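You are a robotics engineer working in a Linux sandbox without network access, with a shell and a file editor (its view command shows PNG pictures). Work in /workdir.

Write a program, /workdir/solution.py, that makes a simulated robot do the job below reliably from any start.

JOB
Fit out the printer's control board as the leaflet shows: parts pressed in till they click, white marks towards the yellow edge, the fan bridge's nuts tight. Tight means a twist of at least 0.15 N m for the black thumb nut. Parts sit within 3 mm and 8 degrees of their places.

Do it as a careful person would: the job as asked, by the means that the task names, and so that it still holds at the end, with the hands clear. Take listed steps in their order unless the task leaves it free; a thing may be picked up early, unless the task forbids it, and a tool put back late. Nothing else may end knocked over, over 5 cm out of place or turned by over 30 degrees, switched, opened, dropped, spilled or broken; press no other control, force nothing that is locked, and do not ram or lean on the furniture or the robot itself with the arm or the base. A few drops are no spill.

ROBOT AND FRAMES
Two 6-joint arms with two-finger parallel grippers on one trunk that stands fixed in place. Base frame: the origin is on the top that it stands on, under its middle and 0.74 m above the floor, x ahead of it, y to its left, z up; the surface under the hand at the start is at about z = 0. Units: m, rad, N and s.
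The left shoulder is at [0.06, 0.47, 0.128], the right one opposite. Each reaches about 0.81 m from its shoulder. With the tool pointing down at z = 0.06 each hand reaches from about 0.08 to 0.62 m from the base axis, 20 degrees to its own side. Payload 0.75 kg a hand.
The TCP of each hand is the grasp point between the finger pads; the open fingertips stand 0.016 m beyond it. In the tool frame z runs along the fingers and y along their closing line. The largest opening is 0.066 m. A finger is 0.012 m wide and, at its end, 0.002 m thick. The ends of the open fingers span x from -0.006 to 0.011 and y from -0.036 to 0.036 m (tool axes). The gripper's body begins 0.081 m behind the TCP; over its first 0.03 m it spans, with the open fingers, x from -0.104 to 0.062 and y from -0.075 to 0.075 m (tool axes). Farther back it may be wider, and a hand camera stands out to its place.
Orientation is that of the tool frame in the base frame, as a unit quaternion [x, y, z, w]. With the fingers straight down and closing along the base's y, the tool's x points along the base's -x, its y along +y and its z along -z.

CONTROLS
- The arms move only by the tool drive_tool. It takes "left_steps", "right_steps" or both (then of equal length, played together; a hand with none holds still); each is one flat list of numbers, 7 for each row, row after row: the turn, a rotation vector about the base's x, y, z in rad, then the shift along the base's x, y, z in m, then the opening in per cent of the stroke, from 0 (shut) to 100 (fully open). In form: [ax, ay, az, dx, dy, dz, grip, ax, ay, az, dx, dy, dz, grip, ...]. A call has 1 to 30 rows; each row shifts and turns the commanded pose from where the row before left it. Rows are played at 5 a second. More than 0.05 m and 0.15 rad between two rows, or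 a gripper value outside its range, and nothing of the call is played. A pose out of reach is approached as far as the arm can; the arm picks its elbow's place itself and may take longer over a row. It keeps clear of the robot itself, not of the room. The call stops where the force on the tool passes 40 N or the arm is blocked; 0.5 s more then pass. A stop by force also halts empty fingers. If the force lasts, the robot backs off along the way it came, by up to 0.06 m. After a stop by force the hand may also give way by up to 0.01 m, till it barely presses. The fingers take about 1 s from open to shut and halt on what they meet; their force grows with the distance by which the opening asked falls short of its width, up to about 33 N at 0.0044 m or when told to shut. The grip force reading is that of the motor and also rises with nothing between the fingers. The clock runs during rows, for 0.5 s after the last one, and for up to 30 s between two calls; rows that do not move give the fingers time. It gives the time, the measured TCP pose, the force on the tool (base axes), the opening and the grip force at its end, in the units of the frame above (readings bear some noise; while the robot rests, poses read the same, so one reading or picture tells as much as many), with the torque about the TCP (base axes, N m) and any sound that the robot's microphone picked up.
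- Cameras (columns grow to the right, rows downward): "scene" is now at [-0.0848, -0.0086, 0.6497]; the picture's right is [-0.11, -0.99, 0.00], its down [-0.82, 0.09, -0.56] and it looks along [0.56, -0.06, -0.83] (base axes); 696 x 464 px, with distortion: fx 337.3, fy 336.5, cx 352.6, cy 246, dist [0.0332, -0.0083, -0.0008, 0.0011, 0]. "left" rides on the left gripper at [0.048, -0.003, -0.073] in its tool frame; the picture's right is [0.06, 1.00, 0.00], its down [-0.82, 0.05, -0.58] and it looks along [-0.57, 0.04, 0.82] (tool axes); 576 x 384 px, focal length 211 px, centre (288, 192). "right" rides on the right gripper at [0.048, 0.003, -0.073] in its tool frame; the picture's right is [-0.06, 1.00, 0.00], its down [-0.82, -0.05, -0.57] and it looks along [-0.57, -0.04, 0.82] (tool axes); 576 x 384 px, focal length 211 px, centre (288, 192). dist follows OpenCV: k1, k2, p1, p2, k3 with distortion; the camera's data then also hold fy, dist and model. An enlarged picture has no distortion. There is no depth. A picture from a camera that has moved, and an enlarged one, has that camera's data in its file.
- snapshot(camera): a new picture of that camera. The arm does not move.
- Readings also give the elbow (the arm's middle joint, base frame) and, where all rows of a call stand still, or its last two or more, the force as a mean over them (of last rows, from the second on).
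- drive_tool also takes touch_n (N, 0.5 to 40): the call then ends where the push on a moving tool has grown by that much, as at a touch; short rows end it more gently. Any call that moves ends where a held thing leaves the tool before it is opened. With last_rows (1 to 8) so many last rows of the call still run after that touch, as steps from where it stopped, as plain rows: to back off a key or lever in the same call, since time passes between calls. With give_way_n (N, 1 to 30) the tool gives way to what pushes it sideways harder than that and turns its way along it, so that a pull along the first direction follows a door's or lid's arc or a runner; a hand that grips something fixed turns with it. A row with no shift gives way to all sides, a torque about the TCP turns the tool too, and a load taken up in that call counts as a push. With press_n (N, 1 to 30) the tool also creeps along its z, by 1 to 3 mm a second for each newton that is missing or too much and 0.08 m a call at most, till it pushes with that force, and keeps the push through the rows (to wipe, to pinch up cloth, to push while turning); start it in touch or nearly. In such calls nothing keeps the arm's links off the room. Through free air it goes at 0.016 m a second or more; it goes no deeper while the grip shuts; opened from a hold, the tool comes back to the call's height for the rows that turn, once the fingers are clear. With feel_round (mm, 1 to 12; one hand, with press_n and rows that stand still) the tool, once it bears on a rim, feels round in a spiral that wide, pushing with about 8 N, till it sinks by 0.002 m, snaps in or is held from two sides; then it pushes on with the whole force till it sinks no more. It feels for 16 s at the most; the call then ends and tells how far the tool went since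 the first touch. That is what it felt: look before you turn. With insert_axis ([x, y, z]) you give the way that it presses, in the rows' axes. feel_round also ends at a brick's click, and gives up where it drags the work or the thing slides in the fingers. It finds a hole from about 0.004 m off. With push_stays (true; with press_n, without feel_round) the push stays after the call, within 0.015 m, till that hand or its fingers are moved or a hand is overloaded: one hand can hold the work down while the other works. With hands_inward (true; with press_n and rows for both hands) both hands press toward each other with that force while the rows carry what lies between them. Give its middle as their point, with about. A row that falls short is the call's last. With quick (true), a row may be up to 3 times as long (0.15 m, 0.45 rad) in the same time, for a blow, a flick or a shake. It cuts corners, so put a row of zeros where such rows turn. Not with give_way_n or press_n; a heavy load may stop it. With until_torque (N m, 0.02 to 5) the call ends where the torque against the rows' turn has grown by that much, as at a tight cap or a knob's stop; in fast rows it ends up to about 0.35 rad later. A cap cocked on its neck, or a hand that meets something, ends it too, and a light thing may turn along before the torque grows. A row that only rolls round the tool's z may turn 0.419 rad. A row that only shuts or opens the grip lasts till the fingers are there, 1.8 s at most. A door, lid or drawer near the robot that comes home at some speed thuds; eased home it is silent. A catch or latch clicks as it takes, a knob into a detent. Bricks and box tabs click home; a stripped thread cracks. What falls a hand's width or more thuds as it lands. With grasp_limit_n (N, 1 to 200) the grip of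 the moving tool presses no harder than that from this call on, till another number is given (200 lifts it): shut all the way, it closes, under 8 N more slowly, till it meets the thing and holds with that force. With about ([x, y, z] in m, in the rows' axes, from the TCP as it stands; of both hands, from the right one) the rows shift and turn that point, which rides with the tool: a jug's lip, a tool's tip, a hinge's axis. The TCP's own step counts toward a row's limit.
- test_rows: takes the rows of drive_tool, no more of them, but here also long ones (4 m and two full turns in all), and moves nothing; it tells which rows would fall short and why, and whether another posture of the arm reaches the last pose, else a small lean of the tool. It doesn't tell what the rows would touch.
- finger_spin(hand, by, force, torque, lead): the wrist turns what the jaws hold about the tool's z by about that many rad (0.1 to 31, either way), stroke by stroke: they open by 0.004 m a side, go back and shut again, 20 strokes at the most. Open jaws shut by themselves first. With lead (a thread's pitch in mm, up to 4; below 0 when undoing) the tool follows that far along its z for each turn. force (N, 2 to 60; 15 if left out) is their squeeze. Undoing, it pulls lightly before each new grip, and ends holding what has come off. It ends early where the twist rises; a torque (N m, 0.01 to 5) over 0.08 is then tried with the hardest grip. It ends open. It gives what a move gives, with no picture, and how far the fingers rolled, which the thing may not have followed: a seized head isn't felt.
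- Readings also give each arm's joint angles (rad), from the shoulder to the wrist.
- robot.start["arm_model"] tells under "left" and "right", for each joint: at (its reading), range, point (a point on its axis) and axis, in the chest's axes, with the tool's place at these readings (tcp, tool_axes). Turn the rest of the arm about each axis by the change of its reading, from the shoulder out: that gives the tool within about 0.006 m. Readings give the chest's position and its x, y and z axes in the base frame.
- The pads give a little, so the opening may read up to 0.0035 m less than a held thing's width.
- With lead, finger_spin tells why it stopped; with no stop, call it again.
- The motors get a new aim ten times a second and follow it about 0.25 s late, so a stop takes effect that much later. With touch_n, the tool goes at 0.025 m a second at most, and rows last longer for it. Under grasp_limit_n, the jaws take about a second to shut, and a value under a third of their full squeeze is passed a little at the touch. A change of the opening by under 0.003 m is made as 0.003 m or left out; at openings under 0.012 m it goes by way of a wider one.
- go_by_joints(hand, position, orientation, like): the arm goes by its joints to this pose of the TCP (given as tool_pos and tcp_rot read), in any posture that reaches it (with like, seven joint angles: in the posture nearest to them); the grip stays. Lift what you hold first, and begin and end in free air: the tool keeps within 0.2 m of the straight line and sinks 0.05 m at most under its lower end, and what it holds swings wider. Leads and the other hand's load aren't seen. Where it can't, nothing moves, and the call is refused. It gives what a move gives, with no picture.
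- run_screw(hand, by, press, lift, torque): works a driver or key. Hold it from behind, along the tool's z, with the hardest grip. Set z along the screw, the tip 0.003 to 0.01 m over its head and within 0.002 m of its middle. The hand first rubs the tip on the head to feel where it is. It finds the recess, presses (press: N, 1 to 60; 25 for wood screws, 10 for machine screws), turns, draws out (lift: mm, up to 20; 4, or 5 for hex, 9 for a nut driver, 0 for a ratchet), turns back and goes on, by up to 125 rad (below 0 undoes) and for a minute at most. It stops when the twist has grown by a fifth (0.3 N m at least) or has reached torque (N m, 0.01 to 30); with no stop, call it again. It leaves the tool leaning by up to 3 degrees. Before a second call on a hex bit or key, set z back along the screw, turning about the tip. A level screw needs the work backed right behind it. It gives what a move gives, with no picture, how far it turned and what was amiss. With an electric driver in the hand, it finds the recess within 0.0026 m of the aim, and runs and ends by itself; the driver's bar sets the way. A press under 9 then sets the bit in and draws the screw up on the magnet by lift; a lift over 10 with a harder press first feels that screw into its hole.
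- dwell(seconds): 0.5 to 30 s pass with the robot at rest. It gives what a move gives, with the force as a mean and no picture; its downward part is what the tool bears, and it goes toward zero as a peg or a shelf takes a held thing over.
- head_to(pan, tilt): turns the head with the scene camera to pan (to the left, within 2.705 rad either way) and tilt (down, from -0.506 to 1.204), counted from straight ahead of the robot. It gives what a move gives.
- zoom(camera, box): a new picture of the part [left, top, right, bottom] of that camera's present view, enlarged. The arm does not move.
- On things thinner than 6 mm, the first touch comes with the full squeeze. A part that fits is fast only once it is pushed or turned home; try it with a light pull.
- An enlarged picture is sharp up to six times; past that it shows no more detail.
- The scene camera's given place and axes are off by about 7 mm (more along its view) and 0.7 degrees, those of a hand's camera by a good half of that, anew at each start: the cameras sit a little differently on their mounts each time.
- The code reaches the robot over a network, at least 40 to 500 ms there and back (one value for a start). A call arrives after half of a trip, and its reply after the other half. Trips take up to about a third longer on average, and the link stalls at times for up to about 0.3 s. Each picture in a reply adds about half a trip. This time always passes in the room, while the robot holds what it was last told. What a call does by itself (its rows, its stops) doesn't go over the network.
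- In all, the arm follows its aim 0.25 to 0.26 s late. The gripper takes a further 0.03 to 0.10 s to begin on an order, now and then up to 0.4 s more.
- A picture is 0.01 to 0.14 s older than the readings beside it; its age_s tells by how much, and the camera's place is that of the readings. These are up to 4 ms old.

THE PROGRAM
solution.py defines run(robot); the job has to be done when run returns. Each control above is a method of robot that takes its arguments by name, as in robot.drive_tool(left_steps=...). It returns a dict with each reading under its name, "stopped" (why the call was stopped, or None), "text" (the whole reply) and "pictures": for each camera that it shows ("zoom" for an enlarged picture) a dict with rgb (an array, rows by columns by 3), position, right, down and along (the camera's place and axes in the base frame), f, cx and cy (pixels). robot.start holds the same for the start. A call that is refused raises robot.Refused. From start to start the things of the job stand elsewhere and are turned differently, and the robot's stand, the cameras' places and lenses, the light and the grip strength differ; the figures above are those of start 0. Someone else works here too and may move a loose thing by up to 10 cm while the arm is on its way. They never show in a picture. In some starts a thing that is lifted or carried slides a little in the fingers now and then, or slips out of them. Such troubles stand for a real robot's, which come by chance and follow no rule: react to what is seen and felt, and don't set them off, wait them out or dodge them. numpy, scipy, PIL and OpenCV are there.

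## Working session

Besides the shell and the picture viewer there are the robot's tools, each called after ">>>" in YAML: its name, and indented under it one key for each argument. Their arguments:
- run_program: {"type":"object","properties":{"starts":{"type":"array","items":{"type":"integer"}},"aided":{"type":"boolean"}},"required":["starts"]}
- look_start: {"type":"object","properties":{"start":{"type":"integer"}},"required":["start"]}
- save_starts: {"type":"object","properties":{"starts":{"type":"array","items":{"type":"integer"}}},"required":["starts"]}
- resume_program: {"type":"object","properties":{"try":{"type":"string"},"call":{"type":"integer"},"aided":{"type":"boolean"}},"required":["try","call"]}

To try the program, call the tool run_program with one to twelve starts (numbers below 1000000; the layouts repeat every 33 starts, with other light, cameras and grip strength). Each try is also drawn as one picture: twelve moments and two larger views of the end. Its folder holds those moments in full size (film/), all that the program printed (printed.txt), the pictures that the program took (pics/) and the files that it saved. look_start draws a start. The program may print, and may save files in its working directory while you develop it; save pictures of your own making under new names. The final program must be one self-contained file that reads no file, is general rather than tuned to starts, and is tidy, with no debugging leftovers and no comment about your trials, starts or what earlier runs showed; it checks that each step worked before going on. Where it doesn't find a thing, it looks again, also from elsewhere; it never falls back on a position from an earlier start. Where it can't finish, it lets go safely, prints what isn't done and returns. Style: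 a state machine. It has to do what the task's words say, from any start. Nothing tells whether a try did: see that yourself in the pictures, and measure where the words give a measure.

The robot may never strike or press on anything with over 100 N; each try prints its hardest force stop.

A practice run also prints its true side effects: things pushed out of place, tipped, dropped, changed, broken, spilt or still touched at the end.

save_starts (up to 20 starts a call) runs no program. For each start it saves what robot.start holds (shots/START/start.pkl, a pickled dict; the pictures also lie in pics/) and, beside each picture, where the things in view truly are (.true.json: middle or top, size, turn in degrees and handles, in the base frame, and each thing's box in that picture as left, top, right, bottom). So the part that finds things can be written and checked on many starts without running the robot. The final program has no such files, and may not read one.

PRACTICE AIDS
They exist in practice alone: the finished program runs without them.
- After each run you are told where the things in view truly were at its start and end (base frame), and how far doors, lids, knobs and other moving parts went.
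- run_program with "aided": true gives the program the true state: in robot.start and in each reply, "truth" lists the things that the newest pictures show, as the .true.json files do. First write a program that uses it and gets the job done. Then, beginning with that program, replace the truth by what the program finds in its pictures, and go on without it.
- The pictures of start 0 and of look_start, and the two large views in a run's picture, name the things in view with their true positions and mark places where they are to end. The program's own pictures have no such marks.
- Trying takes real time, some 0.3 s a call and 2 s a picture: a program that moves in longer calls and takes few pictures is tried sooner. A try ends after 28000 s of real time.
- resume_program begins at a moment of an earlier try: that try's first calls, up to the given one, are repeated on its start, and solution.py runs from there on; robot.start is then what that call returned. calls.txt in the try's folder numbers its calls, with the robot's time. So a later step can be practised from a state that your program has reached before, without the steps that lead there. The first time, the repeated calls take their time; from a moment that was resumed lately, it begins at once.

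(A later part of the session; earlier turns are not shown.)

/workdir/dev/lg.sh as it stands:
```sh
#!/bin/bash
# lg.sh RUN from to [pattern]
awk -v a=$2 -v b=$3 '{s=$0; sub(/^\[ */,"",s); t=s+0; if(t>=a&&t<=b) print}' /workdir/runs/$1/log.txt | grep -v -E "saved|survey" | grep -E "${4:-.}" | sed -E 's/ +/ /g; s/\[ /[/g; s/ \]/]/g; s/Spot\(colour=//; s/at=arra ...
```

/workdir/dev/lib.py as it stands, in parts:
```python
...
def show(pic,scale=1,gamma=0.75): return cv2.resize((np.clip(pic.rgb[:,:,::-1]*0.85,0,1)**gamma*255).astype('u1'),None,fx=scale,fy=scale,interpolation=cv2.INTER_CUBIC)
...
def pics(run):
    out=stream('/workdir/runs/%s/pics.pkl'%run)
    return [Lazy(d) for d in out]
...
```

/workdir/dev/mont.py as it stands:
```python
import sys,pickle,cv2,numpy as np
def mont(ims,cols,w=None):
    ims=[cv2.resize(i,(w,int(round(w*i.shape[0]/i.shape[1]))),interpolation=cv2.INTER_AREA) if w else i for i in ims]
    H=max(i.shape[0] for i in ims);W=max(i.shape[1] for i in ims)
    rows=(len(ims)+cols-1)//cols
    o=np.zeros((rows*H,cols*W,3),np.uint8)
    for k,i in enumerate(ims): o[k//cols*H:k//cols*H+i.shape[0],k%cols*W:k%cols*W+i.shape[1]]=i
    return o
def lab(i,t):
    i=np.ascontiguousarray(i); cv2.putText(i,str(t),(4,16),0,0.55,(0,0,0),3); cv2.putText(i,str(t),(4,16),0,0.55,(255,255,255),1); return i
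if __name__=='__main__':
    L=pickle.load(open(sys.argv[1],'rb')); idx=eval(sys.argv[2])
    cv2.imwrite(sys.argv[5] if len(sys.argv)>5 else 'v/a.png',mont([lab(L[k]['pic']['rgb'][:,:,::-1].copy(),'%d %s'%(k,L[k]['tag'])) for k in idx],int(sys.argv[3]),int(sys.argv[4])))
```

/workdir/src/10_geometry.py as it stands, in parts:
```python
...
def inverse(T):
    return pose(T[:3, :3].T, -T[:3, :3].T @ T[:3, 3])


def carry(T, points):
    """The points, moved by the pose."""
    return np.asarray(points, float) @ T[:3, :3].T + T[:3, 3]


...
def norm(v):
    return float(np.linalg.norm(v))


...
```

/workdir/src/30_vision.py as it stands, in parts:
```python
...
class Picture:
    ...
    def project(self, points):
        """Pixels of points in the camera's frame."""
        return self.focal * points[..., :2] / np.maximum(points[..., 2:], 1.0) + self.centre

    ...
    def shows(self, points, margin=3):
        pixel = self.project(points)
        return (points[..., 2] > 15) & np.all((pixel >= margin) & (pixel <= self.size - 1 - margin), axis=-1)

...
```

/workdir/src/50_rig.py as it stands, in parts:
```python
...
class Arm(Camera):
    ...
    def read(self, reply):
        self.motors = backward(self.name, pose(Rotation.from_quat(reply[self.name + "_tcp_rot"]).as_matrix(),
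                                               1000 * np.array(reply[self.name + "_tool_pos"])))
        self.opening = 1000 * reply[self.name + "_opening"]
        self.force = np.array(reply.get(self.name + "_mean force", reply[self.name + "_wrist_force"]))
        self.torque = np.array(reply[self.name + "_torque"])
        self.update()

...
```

```bash
cd /workdir; sed -n 258,335p src/80_planner.py; cat dev/ed.py dev/build.py; cat src/35_things.py
```

```text
        return best

    def first_grasp(self, part):
        """The arm that picks the part up, and its grasp. A part that is hemmed in is first only fetched out."""
        best, choice = np.inf, None
        for slant in (0, 14 * DEG, 27 * DEG):
            for arm in sorted(self.bench.rig.arms, key=lambda arm: norm(SHOULDERS[arm.name] - part.middle)):
                holds = self.picking(arm, part, slant) if best > 3.5 + 4 * slant or not slant else []
                if len(holds):
                    cost, hold, _ = self.onward(arm, holds, min(best, holds.cost.min() + FETCHING_OUT))
                    if hold is None:
                        hold = holds.best(1)[0]
                        cost = hold.cost + FETCHING_OUT
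                    if cost < best:
                        best, choice = cost, (arm, hold)
        if choice is None:
            raise Trouble(f"there is no way to take the {self.kind.name}")
        return choice

    def hold(self, part):
        return Grasps(inverse(part.place)[None], np.array([part.holder.opening + 1.2]), np.zeros(1))

    def best_seat(self, part):
        """The held part's pose in the board's frame when it is fitted, whichever way round suits the arm."""
        costs = [self.fitting(part.holder, self.hold(part).turned([S])).cost.min(initial=np.inf) for S in self.kind.symmetry]
        return self.seat @ self.kind.symmetry[np.argmin(costs)]

    def resting_place(self, part):
        """A tool pose that sets the held part down in the open, as flat as the hand lets it."""
        bench, arm, count = self.bench, part.holder, 400
        faces = ConvexHull(self.kind.body.hull).equations[:, :3] @ part.place[:3, :3].T
        tools = np.tile(np.eye(4), (count, 1, 1))
        downs = np.vstack([Z, faces[faces[:, 2] > np.cos(45 * DEG)]])
        choice = RANDOM.integers(len(downs), size=count)
        tools[:, :3, :3] = spin(2, RANDOM.uniform(-np.pi, np.pi, count)) @ np.array([align(down, -Z) for down in downs])[choice]
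        tools[:, :2, 3] = RANDOM.uniform((130, -330), (480, 330), (count, 2))
        lowest = placed(tools, carry(part.place, self.kind.body.hull)[None])[..., 2].min(1)
        tips = placed(tools, finger_points(FINGER_EDGES, np.full(count, arm.opening + 2 * RELEASE)))[..., 2].min(1)
        edge = MAT.distance(carry(inverse(bench.mat), tools[:, :3, 3] * (1, 1, 0) + 4 * Z))
        tools[:, 2, 3] = np.where(edge < 0, carry(bench.mat, MAT.high)[2], 0) + 1 - np.minimum(lowest, tips)
        middles = placed(tools, carry(part.place, self.kind.shape.middle)[None, None])[:, 0]
        free = np.min([shape.distance(carry(inverse(place), middles)) for shape, place in self.obstacles(part)], 0) - self.kind.shape.radius
        board = BOARD_BODY.distance(carry(inverse(bench.board), middles))
        rim = np.abs(np.abs(carry(inverse(bench.mat), middles)[:, :2]) - MAT.high[:2]).min(1)
        cost = (np.maximum(0, 45 - free) / 10 + np.maximum(0, 90 - board) / 15 + np.maximum(0, lowest - tips) / 4 + 0.5 * (choice == 0)
                + 2 * (rim < self.kind.shape.radius) + np.abs(middles[:, 1]) / 300 + lean(tools) + self.reach_cost(arm, tools))
        if not np.isfinite(cost).any():
            raise Trouble(f"there is no room for the {self.kind.name}")
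        return tools[cost.argmin()]

    def meeting(self, part, grasp):
        """The giver's posture for a hand-over: low, beside the board, and easy for both arms."""
        giver, count = part.holder, 6000
        taker, hold = self.bench.rig.other(giver), inverse(part.place)
        poses = np.tile(np.eye(4), (count, 1, 1))
        poses[:, :3, :3] = Rotation.from_quat(RANDOM.normal(size=(count, 4))).as_matrix()
        poses[:, :3, 3] = RANDOM.uniform((140, -140, 80), (300, 140, 220), (count, 3))
        poses = poses[(lean(poses @ hold) < 105 * DEG) & (lean(poses @ grasp.tool) < 105 * DEG)]
        cost = poses[:, 2, 3] / 150 + np.clip(carry(inverse(self.bench.board), poses[:, :3, 3])[:, 0] + 110, 0, 50) / 50
        for arm, tool in ((giver, hold), (taker, grasp.tool)):
            for back in (0, 55):
                postures = backward(arm.name, poses @ tool @ shift(-back * Z))
                cost += strain(postures) / 2 + 0.1 * np.maximum(0, np.abs(postures[:, 3]) - 1)
                fine = np.isfinite(cost)
                poses, postures, cost = poses[fine], postures[fine], cost[fine]
                cost += np.where(self.room.clearance(arm, postures, True) > 8, 0, np.inf)
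        theirs, radii = arm_balls(taker, backward(taker.name, poses @ grasp.tool), grasp.width)
        postures = backward(giver.name, poses @ hold)
        own, own_radii = arm_balls(giver, postures, giver.opening)
        apart = np.linalg.norm(own[:, :, None] - theirs[:, None], axis=-1) - own_radii[:, None] - radii
        cost += np.where(np.minimum(apart[:, LINKS].min((1, 2)), apart[:, :, LINKS].min((1, 2))) > 15, 0, np.inf)
        if not np.isfinite(cost).any():
            raise Trouble("the hands cannot meet")
        return postures[cost.argmin()]
def sub(path, old, new):
    path='/workdir/'+path; s=open(path).read(); assert s.count(old)==1, (path, s.count(old), old[:70]); open(path,'w').write(s.replace(old,new))
def between(path, start, end, new):
    path='/workdir/'+path; s=open(path).read(); assert s.count(start)==1, (path, s.count(start), start[:70]); a=s.index(start); b=s.index(end,a+1) if end else len(s); open(path,'w').write(s[:a]+new+s[b:])
import sys,glob
src='\n\n'.join(open(f).read() for f in sorted(glob.glob('/workdir/src/*.py')))
for f in sys.argv[1:]: src+='\n\n'+open('/workdir/dev/%s.py'%f).read()
compile(src,'solution.py','exec'); open('/workdir/solution.py','w').write(src); print(src.count('\n'),'lines')
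# ---------------------------------------------------------------------------------------------
# The things of the job, as the leaflet shows them
# ---------------------------------------------------------------------------------------------
# The board's frame has its origin in the middle of its top, x away from the yellow edge and y to the left.
# A part's frame is parallel to that when the part is fitted, with its origin on the socket's mouth.

HALF_TURN = pose(turn(np.pi * Z))


@dataclass
class Grip:
    """Two parallel faces to pinch: the closing axis, and the box between them."""
    axis: int
    low: tuple
    high: tuple
    cost: float = 0.0


@dataclass(eq=False)
class Kind:
    name: str
    colour: str
    shape: Shape        # how it looks
    body: Shape         # the room that it takes
    grips: list
    symmetry: list
    top: tuple = None   # where a fingertip presses it home
    flip: np.ndarray = None  # a turn after which it looks nearly, but not quite, the same

    @property
    def stem(self):
        """How far it reaches into its socket."""
        return -self.shape.low[2]


def header(axis, count, apart):
    """Two rows of pins along the x or y axis, each in a black strip."""
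    def oriented(along, across, z, colour):
        return block(*((along, across) if axis == 0 else (across, along)), z, colour)

    solids = []
    for row in (-apart / 2, apart / 2):
        solids.append(oriented(2.54 * count - 0.05, about(row, 2.4), (0, 2.4), "black"))
        solids += [oriented(about(2.54 * (k - (count - 1) / 2), 0.64), about(row, 0.64), (-6.05, 0), "gold")
                   for k in range(count)]
    return solids


def driver(colour):
    card, sink = block(21.45, 15.45, (2.4, 4.1), colour, 0.3), (-4.15, 9.75)
    looks = [card, block(sink, 12.9, (4.1, 6.5), colour), block((-10, -6.6), 8.8, (4.1, 5.25), "white")]
    looks += [block(sink, about(3.567 * (k - 1.5), 2.2), (6.5, 16.9), colour) for k in range(4)]
    body = [block(21.45, 15.45, (0, 4.1), colour), block(sink, 12.9, (4.1, 16.9), colour),
            block(18.5, 13.4, (-6.05, 0), colour)]
    grips = [Grip(1, (-4.15, -6.45, 7), (9.75, 6.45, 16.9)), Grip(0, (-4.15, -6.45, 7), (9.75, 6.45, 16.9), 0.3),
             Grip(0, (-10.7, -7.7, 0.5), (10.7, 7.7, 4.1), 0.2), Grip(1, (-10.7, -7.7, 0.5), (10.7, 7.7, 4.1), 0.2)]
    return Kind(f"{colour} driver", colour, Shape(looks + header(0, 8, 12.7), 0.8), Shape(body, 2), grips,
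                [np.eye(4)], (1, 0, 16.9), HALF_TURN)


def module(name, colour, length, pins, fittings):
    looks = [block(20.6, length, (2.4, 4), colour, 0.3), block((-7.2, -3.8), 16, (4, 5.5), "white")]
    body = [block(20.6, length, (0, 4), colour), block(12, 11, (4, 7), colour),
            block(15.9, 2.54 * pins - 1.9, (-6.05, 0), colour)]
    box = (-10.3, -length / 2, 0.5), (10.3, length / 2, 4)
    return Kind(name, colour, Shape(looks + fittings + header(1, pins, 15.24), 0.8), Shape(body, 2),
                [Grip(0, *box, 0.2), Grip(1, *box)], [np.eye(4)], (0, 0, 7), HALF_TURN)


def relay():
    case = block(16, 22, (0, 24), "black", 0.9)
    blades = [block(7, about(y, 1), (-8.3, 0), "gold") for y in (-6.1, 6.1)]
    label, box = block(8, 14, (23.9, 24.1), "metal"), ((-8, -11, 0), (8, 11, 24))
    return Kind("relay", "black", Shape([case, label] + blades, 0.8), Shape([case, block(7, 13.2, (-8.3, 0), "gold")], 2),
                [Grip(0, *box), Grip(1, *box)], [np.eye(4), HALF_TURN], (0, 0, 24))


def fuse(name, colour):
    looks = [block(18.5, 4.5, (0, 10.8), colour, 0.5), block(19, 5.2, (10.8, 12.3), colour, 0.4)]
    looks += [block(about(x, 5.1), 0.7, (-6.5, 0), "metal") for x in (-4.6, 4.6)]
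    body = [block(18.5, 4.5, (0, 12.3), colour), block(14.3, 0.7, (-6.5, 0), colour)]
    box = (-9.25, -2.25, 0), (9.25, 2.25, 12.3)
    return Kind(f"{name} fuse", colour, Shape(looks, 0.8), Shape(body, 2), [Grip(0, *box), Grip(1, *box)],
                [np.eye(4), HALF_TURN], (0, 0, 12.3))


def terminal_block(colour, ways):
    width = 7.6 * ways - 0.2
    body = [block(12.8, width, (0, 14.9), colour, 0.6), block(6.9, width - 4, (-8, 0), colour, 0.5)]
    looks = [block((-6.3, -2.7), width - 2.6, (14.9, 15.9), "white")]
    for y in 7.6 * (np.arange(ways) - (ways - 1) / 2):
        looks += [column(2, y, 2.3, (14.8, 15.1), "metal", 10), block((-6.6, -6), about(y, 4.2), (3, 7.4), "black")]
    box = (-6.4, -width / 2, 0), (6.4, width / 2, 14.9)
    return Kind(f"{colour} terminal block", colour, Shape(body + looks, 0.8), Shape(body, 2),
                [Grip(0, *box), Grip(1, *box)], [np.eye(4)], (0, 0, 14.9), HALF_TURN)


def stick():
    solids = [block(17, 7.6, (0, 31.5), "teal", 1.6), block(8.4, 2.5, (-6.5, 0), "metal", 0.5)]
    box = (-8.5, -3.8, 1), (8.5, 3.8, 30.5)
    return Kind("stick", "teal", Shape(solids, 0.8), Shape(solids, 2), [Grip(0, *box), Grip(1, *box)],
                [np.eye(4), HALF_TURN], (0, 0, 31.5))


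def bridge():
    solids = [block(46, 216, (0, 4), "white")] + [block(40, about(y, 40), (4, 14), "black", 0.3) for y in (-30, 30)]
    marks = [column(0, y, 8, (14, 14.1), "white") for y in (-30, 30)] + [column(0, y, 3.3, (4, 4.1), "metal") for y in (-95, 95)]
    grips = [Grip(0, (-20, low, 4), (20, low + 14, 14)) for low in (-24, 10)]
    return Kind("fan bridge", "black", Shape(solids + marks, 1.5), Shape(solids, 4), grips, [np.eye(4), HALF_TURN])


def thumb_nut():
    section = [(x, y, z) for y in (-2.3, 2.3) for z, reach in ((0, 11.8), (12.6, 11.8), (14, 10.2)) for x in (-reach, reach)]
    ribs = [(np.array(section) @ turn(k * np.pi / 5 * Z).T, "black", 0.0) for k in range(5)]
    rings = [column(0, 0, 10.5, (0, 14), "black", 20), column(0, 0, 6, (-0.05, 14.05), "gold", 20), column(0, 0, 3.9, (-0.1, 14.1), "black", 10)]
    return Kind("thumb nut", "black", Shape(ribs + rings, 1.0), Shape([column(0, 0, 11.9, (0, 14), "black", 20)], 3),
                [Grip(1, (-4, -11.9, 0), (4, 11.9, 12.6)), Grip(2, (-9, -9, 0), (9, 9, 14), 0.3)],
                [pose(turn(k * np.pi / 5 * Z)) for k in range(10)], flip=pose(turn(np.pi * X), 14 * Z))


DRIVERS = {colour: driver(colour) for colour in ("blue", "gold", "red")}
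PROCESSOR = module("processor", "blue", 43.6, 16, [block(11.8, 10.8, (4, 7.05), "black"),
                                                   block(8.4, (14.5, 21.3), (4, 7.05), "metal", 0.3),
                                                   block(8.6, about(-14, 3.5), (4, 6.1), "metal", 0.5)])
WIRELESS = module("wireless module", "purple", 25.8, 9, [block(12, 11, (4, 7), "metal", 0.3)])
STICK, RELAY, BRIDGE, NUT = stick(), relay(), bridge(), thumb_nut()
FUSES = [fuse("red", "red"), fuse("blue", "blue"), fuse("yellow", "gold")]
GREEN_BLOCK, ORANGE_BLOCK = terminal_block("green", 2), terminal_block("orange", 3)

BOARD_HEIGHT = 63.0
STUD = 12.0     # length of the threaded studs on the posts
STUD_END = 8.0  # and what stands out of the bridge
POSTS = [np.array([44.0, y, 33.0]) for y in (95, -95)]


def board_shapes():
    """The board as it looks, the room that it takes on its power supply, and the fittings on it."""
    def socket(x, y, depth, width, height, colour):
        return block(about(x, depth), about(y, width), (0, height), colour)

    sockets = [socket(44, 32 * k + row, 22.24, 4.85, 8.34, colour) for row in (-6.35, 6.35)
               for k, colour in zip(range(2, -3, -1), ("blue", "blue", "gold", "gold", "red"))]
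    sockets += [socket(row, y, 4.75, length, 7.91, "black") for row in (-7.6, 7.6) for y, length in ((48, 42.35), (-3, 24.58))]
    sockets += [socket(0, y, 18, 24, 9.67, "white") for y in (-44, -81)] + [socket(0, 92, 12.43, 6.7, 8.64, "metal")]
    sockets += [socket(-44, y, 20.82, 7.51, 8.59, "black") for y in (90, 68, 46)]
    sockets += [socket(-44, y, 11.48, width, 9.13, "black") for y, width in ((16, 15.74), (-13, 15.74), (-47, 23.34), (-84, 23.34))]
    posts = [solid for x, y, top in POSTS for solid in (column(x, y, 6, (0, top), "metal", 6),
                                                        column(x, y, 2.96, (top, top + STUD), "metal", 16))]
    plate = [block((-61.1, 69.7), 211.8, (-2.5, 0), "board"), block((-61.1, 71.5), 217.6, (-5, -2.49), "black"),
             block((-68.4, -61.1), 217.6, (-9.7, 0), "gold")]
    supply = block((-68.4, 71.5), 217.6, (-BOARD_HEIGHT, 0), "metal")
    return Shape(plate + sockets + posts, 2), Shape([supply] + sockets + posts, 3), Shape(plate[2:] + sockets + posts, 20)


BOARD, BOARD_BODY, FITTINGS = board_shapes()
SUPPLY = Shape([block((-61, 65), 207, (-BOARD_HEIGHT, -5), "metal")], 50)
MAT = Shape([block((-143, 141), 732, (-BOARD_HEIGHT, 8 - BOARD_HEIGHT), "white")], 3)
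HOLDERS = Shape([block(about(-91.8, 25.5), about(y, 12.3), (-55, -49), "white") for y in (-156, -196, -236)]
                + [block(about(-31.5, 18.4), about(y, width), (-55, -47.3), "white")
                   for y, width in ((-156, 22.5), (-211, 22.5), (-266, 30.4), (-321, 30.4))]
                + [block(about(-90, 19.6), about(-301, 13.7), (-55, -48.5), "white")], 3)

# What goes where, in the leaflet's order.
PLAN = ([(DRIVERS[colour], (44, y, 8.34)) for colour, y in zip(("blue", "blue", "gold", "gold", "red"), range(64, -65, -32))]
        + [(PROCESSOR, (0, 48, 7.91)), (WIRELESS, (0, -3, 7.91))]
        + [(STICK, (0, 92, 8.64)), (RELAY, (0, -44, 9.67)), (RELAY, (0, -81, 9.67))]
        + [(kind, (-44, y, 8.59)) for kind, y in zip(FUSES, (90, 68, 46))]
        + [(kind, (-44, y, 9.13)) for kind, y in ((GREEN_BLOCK, 16), (GREEN_BLOCK, -13), (ORANGE_BLOCK, -47), (ORANGE_BLOCK, -84))]
        + [(BRIDGE, (44, 0, 33))] + [(NUT, post + 4 * Z) for post in POSTS])


# ---------------------------------------------------------------------------------------------
# The gripper
# ---------------------------------------------------------------------------------------------

TIP = np.array([3.2, 0.0, 16.0])  # middle of the fingertips, in the tool's frame
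FULL_OPENING = 66.0


def finger(side):
    """One finger of the shut gripper, as two solids between sections (z, x from, x to, y from, y to)."""
    tip, waist = (16, -1.8, 8.2, 0, 1.6), (-24, -16.2, 16.7, 4.05, 18.8)
    rear = [waist, (-45, -24, 29, 6, 28), (-54, -27, 31, 7, 28), (-63, -24, 26, 7.9, 28)]
    return [(np.array([[x, side * y, z] for z, *span in sections for x in span[:2] for y in span[2:]], float), "black", 0.0)
            for sections in ([tip, waist], rear)]


FINGERS = {side: Shape(finger(side), 2) for side in (-1, 1)}
PALM = Shape([block((-22, 24), 150, (-111, -80), "black"), block((-22, 24), 122, (-80, -63), "black"),
              block((22, 70), 22, (-94, -68), "black"), block((-112, -22), 50, (-150, -92), "black"),
              block((-30, 26), 72, (-200, -111), "black")], 8)


def finger_ends(opening):
    """The wedges in which both fingers end, as one shape."""
    return Shape([(finger(side)[0][0] + side * opening / 2 * Y, "black", 0.0) for side in (-1, 1)], 0.7)


def finger_places(opening):
    """Both fingers with their poses in the tool's frame."""
    return [(shape, shift(side * opening / 2 * Y)) for side, shape in FINGERS.items()]
```

```bash
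cd /workdir; for s in 33 34 35 36 37 38 39 40; do echo "== $s"; grep -E "TROUBLE|END" runs/036_start$s/log.txt | sed -E 's/\[ *([0-9]+) #[0-9]+\] TROUBLE/\1/' | awk '{t=$1; $1=""; if($0==p){n++}else{if(p!="")printf "%s%s%s; ", t0,p,(n>1?" x" n:""); p=$0;n=1;t0=t}} END{print t0 p}' | cut -c1-1500; done
```

```text
== 33
870 no wireless module is to be found x2; [1081 #564] END clicks 6 todo 14 cpu 62 mem 311
== 34
924 the stick does not go in; 951 a pose is out of reach; 1078 the stick does not go in; 2028 there is no free way; [2704 #1429] END clicks 17 todo 0 cpu 65 mem 450
== 35
518 a pose is out of reach; 536 the gold driver had to be set down; 1166 there is no free way; 1849 stopped in row 23 (right hand): the held thing left the tool; the commanded pose is now the measured one; 1851 the thumb nut has slipped out; 2646 no thumb nut is to be found x2; [3484 #2005] END clicks 17 todo 1 cpu 183 mem 348
== 36
869 a pose is out of reach; 1166 there is no free way x11; 1335 the blue fuse was missed x2; 1561 there is no free way; 2151 the thumb nut had to be set down; 2230 the socket is not to be made out; 2239 the board is not in view; 2265 the other hand does not see the thumb nut; 2278 stopped in row 7 (left hand): the held thing left the tool; the commanded pose is now the measured one; 2281 the thumb nut has slipped out; 2288 stopped in row 5 (left hand): the force on the tool passed its limit at 46 N (the readings are from after the stop); the commanded pose is now the measured one; 2296 stopped in row 7 (left hand): the force on the tool passed its limit at 56 N (the readings are from after the stop); the commanded pose is now the measured one; 2303 stopped in row 5 (left hand): the force on the tool passed its limit at 46 N (the readings are from after the stop); the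 commanded pose is now the measured one; 2312 stopped in row 3 (left hand): the force on the tool passed its limit at 44 N (the readings are from after the stop); the commanded pose is now the measured one; 2319 stopped in row 5 (left hand): the force on the tool passed its limit at 40 N (the readings are from after the stop); the commanded pose is now the measured one; 2337 stopped in row 14 (left hand): the force on the tool passed its limit at 59 N (the readings are from after the stop); the commanded pose is now the measured one; 2348 stopped in row 6 (left hand): the arm was blocked (hand on something outside
== 37
1005 the yellow fuse was missed; 1116 stopped in row 23 (right hand): the held thing left the tool; the commanded pose is now the measured one; 1118 the green terminal block has slipped out; 1540 stopped in row 4 (right hand): the force on the tool passed its limit at 40 N (the readings are from after the stop); the commanded pose is now the measured one; 1543 stopped in row 3 (right hand): the held thing left the tool; the commanded pose is now the measured one; 1547 the green terminal block has slipped out; 1781 stopped in row 5 (right hand): the arm was blocked; the commanded pose is now the measured one; 1786 stopped in row 7 (right hand): the held thing left the tool; the commanded pose is now the measured one; 1788 the green terminal block has slipped out; 1808 stopped in row 4 (right hand): the force on the tool passed its limit at 44 N (the readings are from after the stop); the commanded pose is now the measured one; 1825 stopped in row 20 (right hand): the force on the tool passed its limit at 40 N (the readings are from after the stop); the commanded pose is now the measured one; 2054 stopped in row 3 (left hand): the force on the tool passed its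 limit at 43 N (the readings are from after the stop); the commanded pose is now the measured one; 2150 stopped in row 3 (left hand): the force on the tool passed its limit at 40 N (the readings are from after the stop); the commanded pose is now the measured one; 2173 stopped in row 4 (right hand): the arm was blocked (han
== 38
137 there is no free way; 214 stopped in row 15 (left hand): the held thing left the tool; the commanded pose is now the measured one; 216 the blue driver has slipped out; 264 the blue driver is not as it was; 487 the gold driver does not go in x2; 646 a pose is out of reach; 663 the gold driver had to be set down; 841 the gold driver does not go in; 858 the gold driver is not as it was; 882 the gold driver had to be set down; 2380 the thumb nut had to be set down; [2563 #1671] END clicks 17 todo 0 cpu 87 mem 365
== 39
300 stopped in row 1 (right hand): the arm was blocked; the commanded pose is now the measured one; 317 the blue driver had to be set down; 898 a pose is out of reach; 1259 the red fuse was missed; 1413 the yellow fuse cannot be taken as it seems to lie x14; [1519 #1024] END clicks 12 todo 8 cpu 60 mem 296
== 40
1931 the thumb nut had to be set down; [2110 #1339] END clicks 17 todo 0 cpu 86 mem 454
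```

```bash
cd /workdir; for s in 34 38 40; do grep TRUE runs/036_start$s/log.txt | sed -E 's/.*TRUE //; s/ +/ /g' | tr '\n' ';'; echo; echo; done
```

```text
fan bridge [44. 0. 0.] yaw -90 tilt 0;blue driver module [ 43.5 31. -27. ] yaw -90 tilt 1;blue driver module [ 43.9 63. -27. ] yaw -90 tilt 1;gold driver module [ 43.6 -33. -27. ] yaw -90 tilt 1;gold driver module [ 44. -1. -27.] yaw -90 tilt 1;red driver module [ 44.1 -65. -27. ] yaw -90 tilt 1;processor module [ 0.2 47.2 -32. ] yaw -90 tilt 0;wireless module [ 0.1 -3.8 -31. ] yaw -90 tilt 1;plug-in relay [ 0.4 -81.8 -23. ] yaw 90 tilt 0;plug-in relay [ -0.2 -44.8 -23. ] yaw 90 tilt 0;red fuse [-44.6 88.5 -29. ] yaw -90 tilt 0;blue fuse [-44.2 66.5 -29. ] yaw 91 tilt 0;yellow fuse [-44.8 44.5 -29. ] yaw -90 tilt 0;green terminal block [-44.3 14.5 -28. ] yaw -91 tilt 0;green terminal block [-43.8 -14.5 -28. ] yaw -90 tilt 0;orange terminal block [-44.2 -48.5 -28. ] yaw -90 tilt 0;

fan bridge [44. 0. 0.] yaw -90 tilt 0;blue driver module [ 43.3 32. -27. ] yaw -90 tilt 1;blue driver module [ 43.6 64.1 -27. ] yaw -90 tilt 1;gold driver module [ 43. -0.1 -27. ] yaw -90 tilt 1;gold driver module [ 43.7 -32.1 -27. ] yaw -90 tilt 1;red driver module [ 43.4 -64.1 -27. ] yaw -90 tilt 1;processor module [ -0.6 48.7 -32. ] yaw -90 tilt 1;wireless module [ 0.1 -2.3 -32. ] yaw -91 tilt 2;plug-in relay [ -0.8 -43.4 -23. ] yaw 90 tilt 1;plug-in relay [ -0.9 -80.5 -23. ] yaw -90 tilt 0;red fuse [-44.9 90.5 -29. ] yaw 90 tilt 0;blue fuse [-44.7 68.5 -29. ] yaw 89 tilt 0;yellow fuse [-44.6 46.4 -29. ] yaw -90 tilt 0;green terminal block [-44. 16.4 -28. ] yaw -90 tilt 0;green terminal block [-44.5 -12.6 -28. ] yaw -90 tilt 0;orange terminal block [-44.7 -46.7 -28. ] yaw -90 tilt 0;

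fan bridge [44. 0. 0.] yaw 90 tilt 0;blue driver module [ 44.9 63. -27. ] yaw -90 tilt 3;blue driver module [ 45.5 30. -27. ] yaw -90 tilt 3;gold driver module [ 44.6 -33. -27. ] yaw -90 tilt 0;gold driver module [ 45. -1. -27.] yaw -90 tilt 2;red driver module [ 45.1 -65. -27. ] yaw -90 tilt 0;processor module [ 0.2 47.2 -31. ] yaw -90 tilt 1;wireless module [ 1.1 -3.7 -32. ] yaw -90 tilt 1;plug-in relay [ 0.4 -81.8 -23. ] yaw -90 tilt 0;plug-in relay [ 0.8 -44.8 -23. ] yaw -90 tilt 0;red fuse [-43.6 88.5 -29. ] yaw -90 tilt 0;blue fuse [-44.2 66.5 -29. ] yaw 90 tilt 0;yellow fuse [-43.8 44.5 -29. ] yaw 89 tilt 0;green terminal block [-43.3 14.5 -28. ] yaw -90 tilt 0;green terminal block [-42.8 -14.5 -28. ] yaw -90 tilt 0;orange terminal block [-43.2 -48.5 -28. ] yaw -90 tilt 0;
```

```bash
cd /workdir; W=200 dev/lg.sh 036_start33 560 1100 "STATE|examine|locate|look around|TROUBLE" | head -70; grep survey runs/036_start33/log.txt | cut -c1-900
```

```text
[574 #312] STATE inspect red driver cpu 20
[574 #313] STATE insert red driver cpu 20
[598 #324] STATE release red driver cpu 21
[602 #327] STATE check red driver cpu 21
[604 #329] STATE begin_part processor cpu 21
[604 #329] STATE find processor cpu 21
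[604 #329] examine 'blue', ([273.51, 278.19, 10.]), area=668.0)
[614 #333] locate processor e 0.43 c 0.42 seen 126 score -24 [269.37 276.25 24.27] tilt 99
[614 #333] locate blue fuse e 0.42 c 0.62 seen 111 score 17 [270.83 274.88 23.63] tilt 93
[618 #336] locate processor e 0.55 c 0.93 seen 396 score 793 [271.07 275.09 12.57] tilt 4
[618 #336] locate blue fuse e 0.44 c 0.75 seen 85 score 51 [282.88 274.73 20.1] tilt 127
[624 #339] locate processor e 0.63 c 0.95 seen 254 score 779 [270.8 273.59 15.19] tilt 0
[624 #339] locate blue fuse e 0.41 c 0.87 seen 96 score 141 [263.92 253.47 30.46] tilt 92
[624 #339] STATE pick processor cpu 23
[644 #348] STATE inspect processor cpu 23
[644 #349] STATE insert processor cpu 23
[662 #359] STATE release processor cpu 24
[667 #362] STATE check processor cpu 24
[669 #364] STATE begin_part wireless module cpu 24
[669 #364] STATE find wireless module cpu 24
[684 #375] look around [418.55 89.72 7.61]
[694 #378] look around [417.25 -90.27 7.42]
[702 #381] look around [294.13 170.62 8.17]
[710 #384] look around [291.68 -169.37 7.8]
[719 #387] look around [293.14 0.56 70.99]
[728 #390] look around [130. -120. 10.]
[732 #392] look around [170. -330. 10.]
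[736 #394] look around [400. -330. 10.]
[739 #396] look around [560. -330. 10.]
[742 #398] look around [400. -570. 10.]
[746 #400] look around [170. -620. 10.]
[753 #403] look around [130. 120. 10.]
[757 #405] look around [170. 330. 10.]
[760 #407] look around [400. 330. 10.]
[763 #409] look around [560. 330. 10.]
[767 #411] look around [400. 570. 10.]
[770 #413] look around [170. 620. 10.]
[783 #424] look around [418.55 89.72 7.61]
[792 #427] look around [417.25 -90.27 7.42]
[800 #430] look around [294.13 170.62 8.17]
[809 #433] look around [291.68 -169.37 7.8]
[818 #436] look around [293.14 0.56 70.99]
[827 #439] look around [130. -120. 10.]
[831 #441] look around [170. -330. 10.]
[834 #443] look around [400. -330. 10.]
[838 #445] look around [560. -330. 10.]
[842 #447] look around [400. -570. 10.]
[845 #449] look around [170. -620. 10.]
[852 #452] look around [130. 120. 10.]
[856 #454] look around [170. 330. 10.]
[859 #456] look around [400. 330. 10.]
[862 #458] look around [560. 330. 10.]
[866 #460] look around [400. 570. 10.]
[870 #462] look around [170. 620. 10.]
[870 #462] TROUBLE no wireless module is to be found
[870 #462] STATE recover wireless module cpu 44
[874 #464] STATE find wireless module cpu 44
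[889 #475] look around [418.55 89.72 7.61]
[899 #478] look around [417.25 -90.27 7.42]
[908 #481] look around [294.13 170.62 8.17]
[916 #484] look around [291.68 -169.37 7.8]
[925 #487] look around [293.14 0.56 70.99]
[935 #490] look around [130. -120. 10.]
[939 #492] look around [170. -330. 10.]
[942 #494] look around [400. -330. 10.]
[946 #496] look around [560. -330. 10.]
[949 #498] look around [400. -570. 10.]
[953 #500] look around [170. -620. 10.]
[960 #503] look around [130. 120. 10.]
[964 #505] look around [170. 330. 10.]
[  94 #49]  survey gold(203,-584):48 green(255,-97):642 orange(236,-561):79 green(159,-314):368 orange(97,-214):537 orange(94,-128):230 red(151,-216):271 teal(207,-310):416 black(232,84):620 orange(262,145):40 black(330,258):98 black(86,296):552 blue(239,-193):199 gold(278,-606):111 gold(292,-546):66 orange(297,-546):29 black(378,-303):483 black(407,-207):437 gold(284,-244):281 green(319,-369):368 green(323,-63):27 green(309,51):177 black(384,213):847 black(412,200):133 black(415,231):119 black(407,291):263 blue(260,201):379 blue(274,278):668 gold(273,137):196 green(331,-31):45 green(331,0):48 green(330,32):54 green(330,64):54 green(241,101):243 green(272,103):51 green(324,102):39 orange(618,472):211 black(385,268):582 black(382,295):124 blue(270,393):202 gold(446,281):61 gold(342,379):451 orange(338,265):98 orange(337,368):61 red(346,262):364 teal(512,688):83 teal(499,717):41
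[ 675 #373]  survey gold(203,-584):48 gold(252,-544):26 green(255,-98):641 orange(237,-561):56 green(160,-314):329 orange(97,-214):537 orange(95,-129):267 teal(207,-310):415 black(232,84):594 green(311,0):43 black(86,296):555 blue(239,-193):199 gold(278,-606):99 gold(291,-546):54 orange(293,-545):43 black(378,-303):453 black(408,-207):462 green(319,-369):369 green(343,-81):334 green(341,-48):281 green(342,-16):297 green(348,16):155 green(342,48):299 green(347,83):228 green(250,101):366 green(323,102):49 blue(598,561):1354 gold(445,281):68 orange(448,287):72 orange(621,486):1040 teal(499,717):41
[ 773 #422]  survey gold(204,-583):39 green(256,-98):644 orange(236,-561):69 green(160,-314):328 green(276,102):91 orange(97,-214):537 orange(100,-129):146 teal(207,-310):414 black(232,84):591 gold(92,277):27 green(311,0):45 black(86,296):551 blue(239,-193):198 gold(278,-606):98 gold(292,-546):62 orange(287,-545):53 black(377,-303):443 black(408,-207):461 green(319,-369):369 green(343,-82):331 green(341,-47):306 green(343,-16):282 green(348,16):151 green(342,48):296 green(347,83):230 green(250,101):367 green(324,102):43 gold(445,281):68 orange(448,287):77 orange(621,486):1044 teal(512,688):94 teal(499,718):52
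[ 880 #473]  survey gold(202,-585):58 green(255,-98):638 orange(236,-562):71 green(160,-314):331 orange(97,-214):537 orange(94,-129):258 teal(207,-310):416 black(232,84):581 gold(92,277):27 green(312,0):46 green(272,102):63 black(86,296):555 blue(239,-193):199 gold(277,-606):87 gold(290,-546):55 orange(293,-545):37 black(377,-303):442 black(408,-207):453 green(319,-369):363 green(343,-81):340 green(341,-47):298 green(343,-16):279 green(348,16):158 green(342,48):297 green(347,83):227 green(250,101):366 green(323,102):44 gold(446,281):75 orange(450,288):45 orange(622,487):1049 teal(510,691):127 teal(498,717):33
[ 981 #522]  survey gold(203,-584):54 green(256,-98):648 orange(235,-562):74 orange(94,-129):254 green(160,-314):330 green(275,102):102 orange(97,-214):537 teal(207,-310):416 black(232,84):592 green(311,0):45 black(86,296):546 blue(239,-193):198 gold(277,-605):94 gold(292,-546):68 orange(295,-545):42 black(378,-303):470 black(408,-207):452 green(319,-369):366 green(343,-81):332 green(341,-47):302 green(343,-16):281 green(348,16):154 green(342,48):297 green(347,83):231 green(250,101):368 green(324,102):44 blue(598,561):1362 gold(445,281):59 orange(449,283):42 orange(621,486):1042 teal(512,689):87
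```

```bash
cd /workdir; cat > /tmp/a.py <<'E'
exec(open('/workdir/dev/lib.py').read())
L=pics('036_start33'); ims=[]
tgt=np.array([446,289,9.])
for d in L:
    if d['tag']=='around' and d['n']<470:
        P=d['P']; c=carry(inverse(P.camera),tgt)
        if P.shows(c):
            u,v=P.project(c).astype(int); im=show(P); im=cv2.copyMakeBorder(im,50,50,50,50,0)[v:v+100,u:u+100]
            ims.append(lab(cv2.resize(im,None,fx=4,fy=4,interpolation=cv2.INTER_CUBIC),'#%d %.0f'%(d['n'],norm(c))))
cv2.imwrite('/workdir/v/a.png',mont(ims,4,400)); print(len(ims))
E
python3 /tmp/a.py; ls runs/036_start33/ runs/036_start33/pics | head -40
```

```text
15
runs/036_start33/:
calls.pkl
calls.txt
film
film.png
log.txt
pics
pics.pkl
printed.txt
solution.py
state_0.pkl
state_1.pkl
state_2.pkl
state_3.pkl
state_4.pkl
state_5.pkl
state_6.pkl
state_insert0.pkl
state_insert1.pkl
state_insert2.pkl
state_insert3.pkl
state_insert4.pkl
state_insert5.pkl

runs/036_start33/pics:
000_left.json
000_left.png
000_right.json
000_right.png
000_scene.json
000_scene.png
004_scene.json
004_scene.png
005_zoom.json
005_zoom.png
006_scene.json
006_scene.png
009_left.json
009_left.png
010_zoom.json
```

View /workdir/v/a.png

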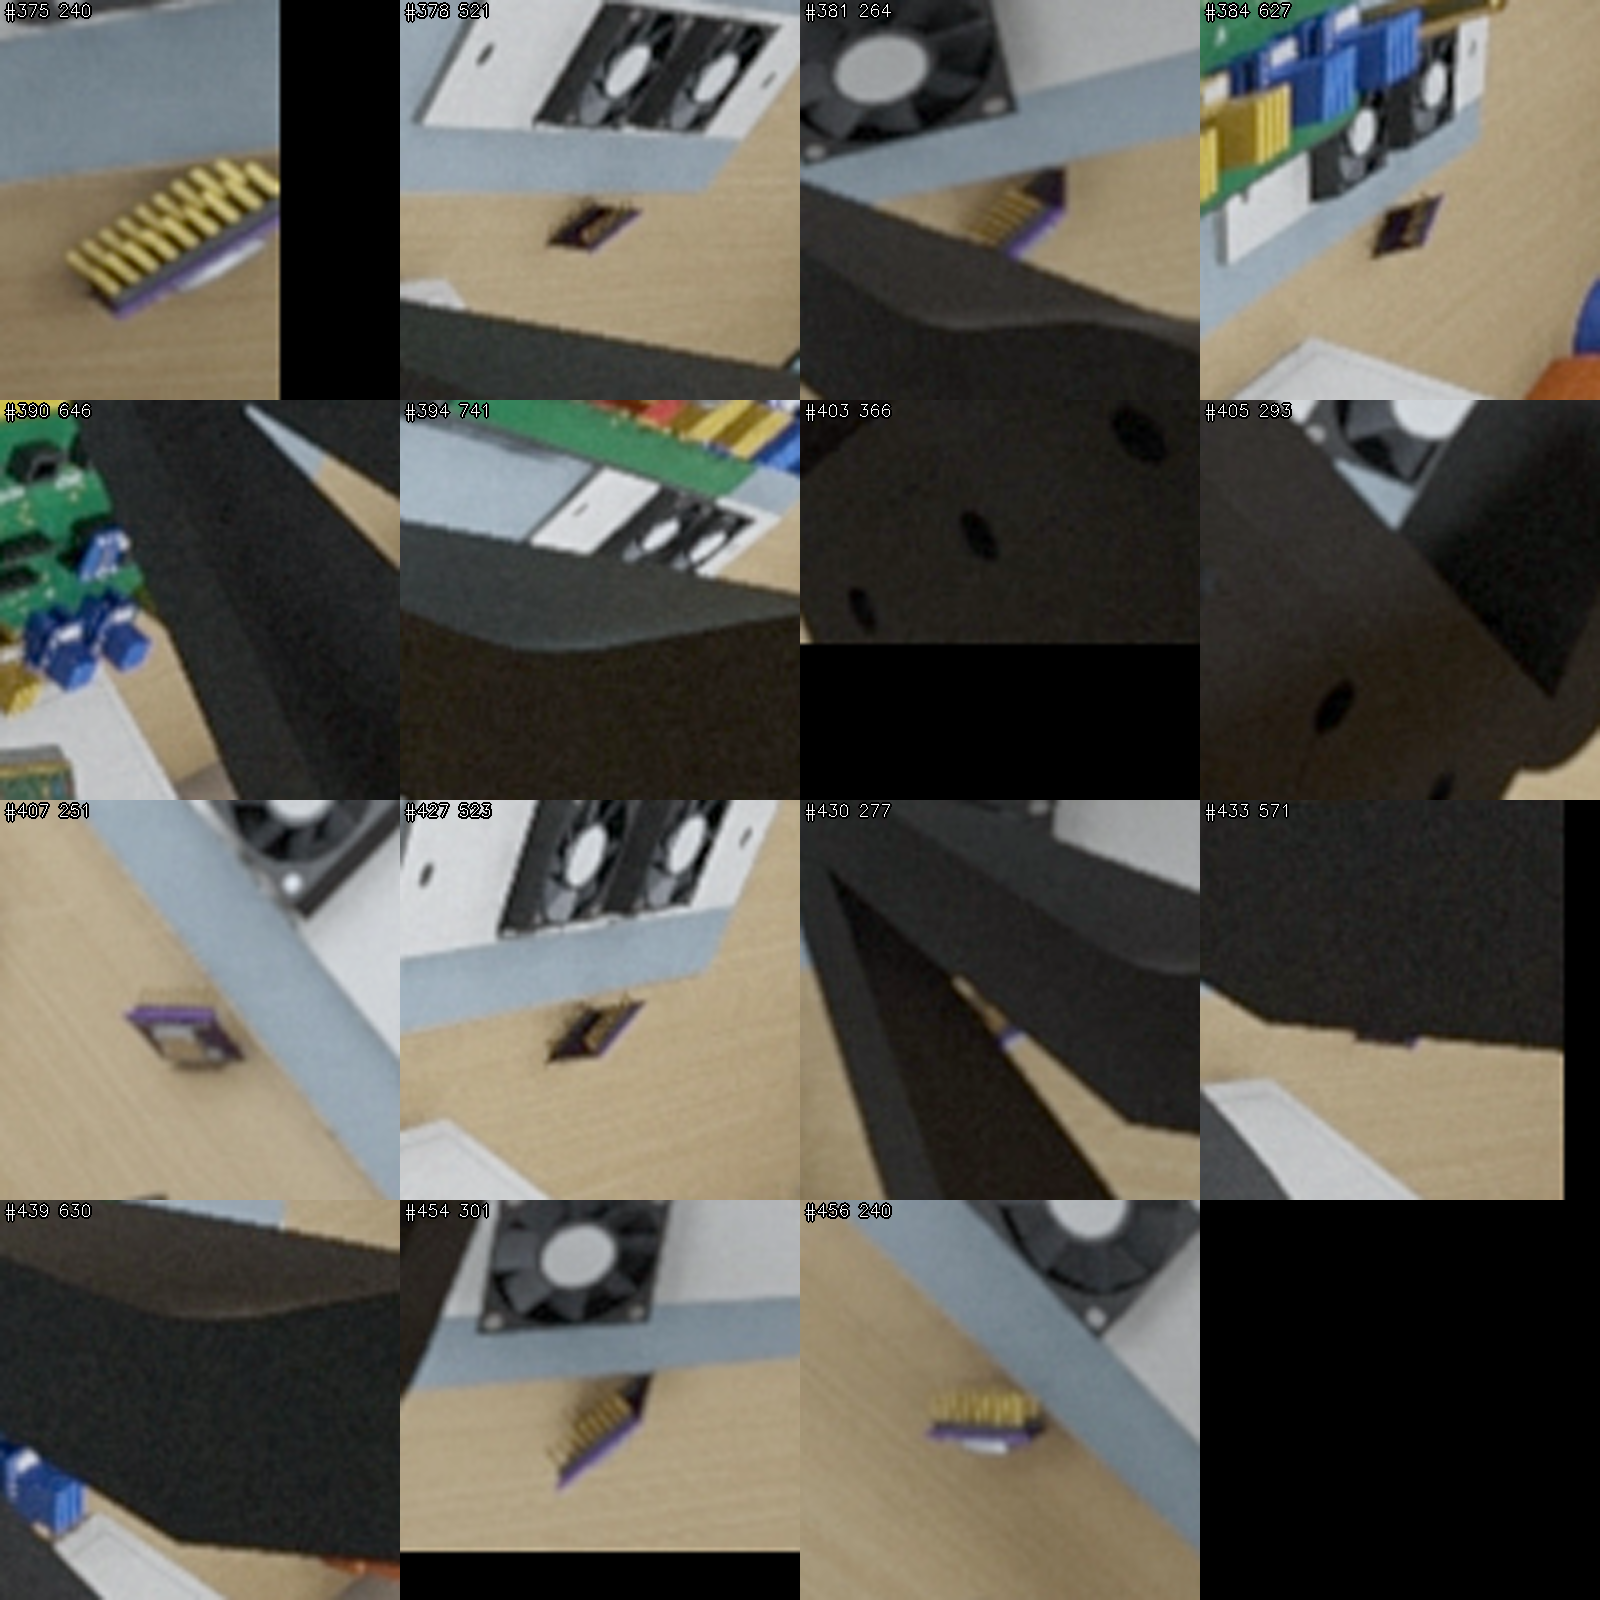

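```bash
cd /workdir; W=170 dev/lg.sh 036_start35 1790 2300 "STATE|examine|locate|look around|TROUBLE|grasp" | head -75
```

```text
[1797 #1131] STATE tighten thumb nut cpu 58
[1808 #1142] STATE check_nut thumb nut cpu 58
[1809 #1144] STATE begin_part thumb nut cpu 58
[1809 #1144] STATE find thumb nut cpu 58
[1809 #1144] examine 'black', ([435.75, -260.22, 10.]), area=467.0)
[1813 #1147] locate thumb nut e 0.52 c 1.00 seen 211 score 566 [438.21 -260.68 14.59] tilt 1
[1817 #1150] locate thumb nut e 0.60 c 0.98 seen 210 score 616 [439.3 -260.33 14.79] tilt 1
[1822 #1153] locate thumb nut e 0.58 c 1.00 seen 209 score 631 [437.3 -260.49 14.09] tilt 1
[1822 #1153] STATE pick thumb nut cpu 60
[1822 #1153] first grasp right z [0. 0. -1.] y [0. 1. 0.] tip [0. 0. 4.1] w 23.8 c 0.07 lean 1 slant 0
[1843 #1163] STATE inspect thumb nut cpu 60
[1843 #1164] next grasp (8.0) None | held z [-0. 0.02 -1.] y [-0.02 1. 0.02] tip [0.71 0.07 3.67] w 24.0 c 0.00
[1843 #1164] STATE put_down thumb nut cpu 60
[1849 #1165] TROUBLE stopped in row 23 (right hand): the held thing left the tool; the commanded pose is now the measured one
[1849 #1165] STATE recover thumb nut cpu 60
[1851 #1167] STATE inspect thumb nut cpu 60
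[1851 #1167] TROUBLE the thumb nut has slipped out
[1851 #1167] STATE recover thumb nut cpu 60
[1853 #1169] STATE find thumb nut cpu 60
[1855 #1171] look around [212.29 -16.21 10.]
[1855 #1171] examine 'black', ([219.29, 20.04, 10.]), area=595.0)
[1868 #1175] locate thumb nut e 0.32 c 0.86 seen 194 score 304 [217.46 19.82 11.31] tilt 176
[1871 #1178] locate thumb nut e 0.32 c 0.91 seen 195 score 373 [216.43 20.57 13.55] tilt 171
[1871 #1178] examine 'black', ([204.81, -188.5 , 10.]), area=1397.0)
[1882 #1182] locate thumb nut e 0.21 c 0.65 seen 112 score -26 [242.37 -204.05 16.71] tilt 118
[1887 #1184] examine 'black', ([295.16, -106.48, 71.]), area=257.0)
[1890 #1187] locate thumb nut e 0.25 c 0.68 seen 120 score -63 [313.53 -112.36 62.99] tilt 82
[1895 #1190] locate thumb nut e 0.68 c 0.40 seen 25 score 21 [306.09 -98.78 51.64] tilt 66
[1903 #1200] examine 'black', ([362.74, 81.79, 71.]), area=295.0)
[1911 #1203] locate thumb nut e 0.35 c 0.97 seen 89 score 84 [374.95 100.72 66.61] tilt 93
[1918 #1206] locate thumb nut e 0.34 c 0.97 seen 75 score 190 [362.2 65.96 78.96] tilt 55
[1918 #1206] examine 'black', ([364.07, -14.92, 71.]), area=242.0)
[1929 #1210] locate thumb nut e 0.00 c 0.00 seen 0 score 0 [375.96 -9.07 69.65] tilt 150
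[1934 #1213] locate thumb nut e 0.38 c 0.98 seen 78 score 117 [362.52 -12.93 77.27] tilt 66
[1934 #1213] examine 'black', ([364.28, 16.36, 71.]), area=222.0)
[1946 #1217] locate thumb nut e 0.00 c 0.00 seen 0 score 0 [373.97 17.44 69.27] tilt 66
[1950 #1220] locate thumb nut e 0.39 c 0.97 seen 75 score 170 [360.35 21.01 83.84] tilt 54
[1950 #1220] examine 'black', ([363.29, 47.96, 71.]), area=210.0)
[1952 #1223] locate thumb nut e 0.33 c 0.98 seen 85 score 135 [358.36 47.77 83.18] tilt 58
[1957 #1226] locate thumb nut e 0.00 c 0.00 seen 0 score 0 [369.3 19.49 69.19] tilt 62
[1966 #1229] look around [130. -120. 10.]
[1966 #1229] examine 'black', ([371.81, -79.27, 71.]), area=92.0)
[1970 #1232] locate thumb nut e 0.36 c 0.95 seen 93 score 147 [372.3 -103.67 70.52] tilt 108
[1980 #1235] look around [336.25 0.57 71.26]
[1980 #1235] examine 'black', ([301.96, -309.83, 10.]), area=118.0)
[1988 #1239] locate thumb nut e 0.52 c 0.61 seen 94 score 80 [299.42 -320.46 7.12] tilt 89
[1994 #1242] locate thumb nut e 0.38 c 0.64 seen 122 score 6 [311.22 -311.74 24.11] tilt 63
[1998 #1245] locate thumb nut e 0.73 c 0.05 seen 23 score 19 [301.61 -328.82 4.94] tilt 73
[2010 #1249] look around [130. 120. 10.]
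[2018 #1252] look around [338.82 -169.32 8.04]
[2018 #1252] examine 'black', ([398.6 , -92.48, 71.]), area=627.0)
[2023 #1255] locate thumb nut e 0.42 c 0.65 seen 95 score 43 [401.93 -102.16 72.49] tilt 90
[2029 #1258] locate thumb nut e 0.00 c 0.00 seen 0 score 0 [401.04 -101.76 69.83] tilt 112
[2029 #1258] examine 'black', ([283.93, -105.9 , 10.]), area=117.0)
[2033 #1261] locate thumb nut e 0.00 c 0.00 seen 0 score 0 [281.99 -94.58 17.17] tilt 53
[2043 #1265] locate thumb nut e 0.30 c 0.95 seen 121 score 136 [262.41 -86.07 38.16] tilt 62
[2043 #1265] examine 'black', ([299.27, -266.32, 10.]), area=101.0)
[2048 #1268] locate thumb nut e 0.41 c 0.63 seen 121 score 137 [311.07 -267.12 21.15] tilt 59
[2053 #1271] locate thumb nut e 0.52 c 0.63 seen 90 score 68 [299.15 -266.39 8.07] tilt 89
[2057 #1274] locate thumb nut e 0.84 c 0.46 seen 31 score 46 [310.22 -267.4 -11.92] tilt 62
[2066 #1277] look around [333.45 170.63 8.49]
[2066 #1277] examine 'black', ([395.79, 96.21, 71.]), area=675.0)
[2070 #1280] locate thumb nut e 0.44 c 0.76 seen 112 score 105 [402.44 110.36 84.76] tilt 89
[2074 #1283] locate thumb nut e 0.12 c 0.99 seen 91 score 14 [367.96 112.74 83.45] tilt 82
[2080 #1286] locate thumb nut e 0.25 c 0.80 seen 126 score 58 [424.01 107.51 92.53] tilt 127
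[2080 #1286] examine 'black', ([284.34, 108.72, 10.]), area=163.0)
[2084 #1289] locate thumb nut e 0.65 c 1.00 seen 32 score 47 [298.71 101.16 10.58] tilt 64
[2095 #1293] locate thumb nut e 0.22 c 0.99 seen 97 score 27 [276.12 100.05 24.22] tilt 135
[2095 #1293] examine 'black', ([419.78, -34.17, 10.]), area=184.0)
[2109 #1298] locate thumb nut e 0.20 c 1.00 seen 17 score -1 [397.63 -29.83 18.12] tilt 124
[2116 #1299] examine 'black', ([460.95, 284.22, 10.]), area=242.0)
[2120 #1302] locate thumb nut e 0.02 c 1.00 seen 122 score -116 [447.33 318.41 12.17] tilt 93
[2133 #1307] look around [462.54 -87.36 7.91]
[2142 #1310] look around [459.7 92.62 8.15]
[2142 #1310] examine 'black', ([406.82, 81.65, 10.]), area=1402.0)
```

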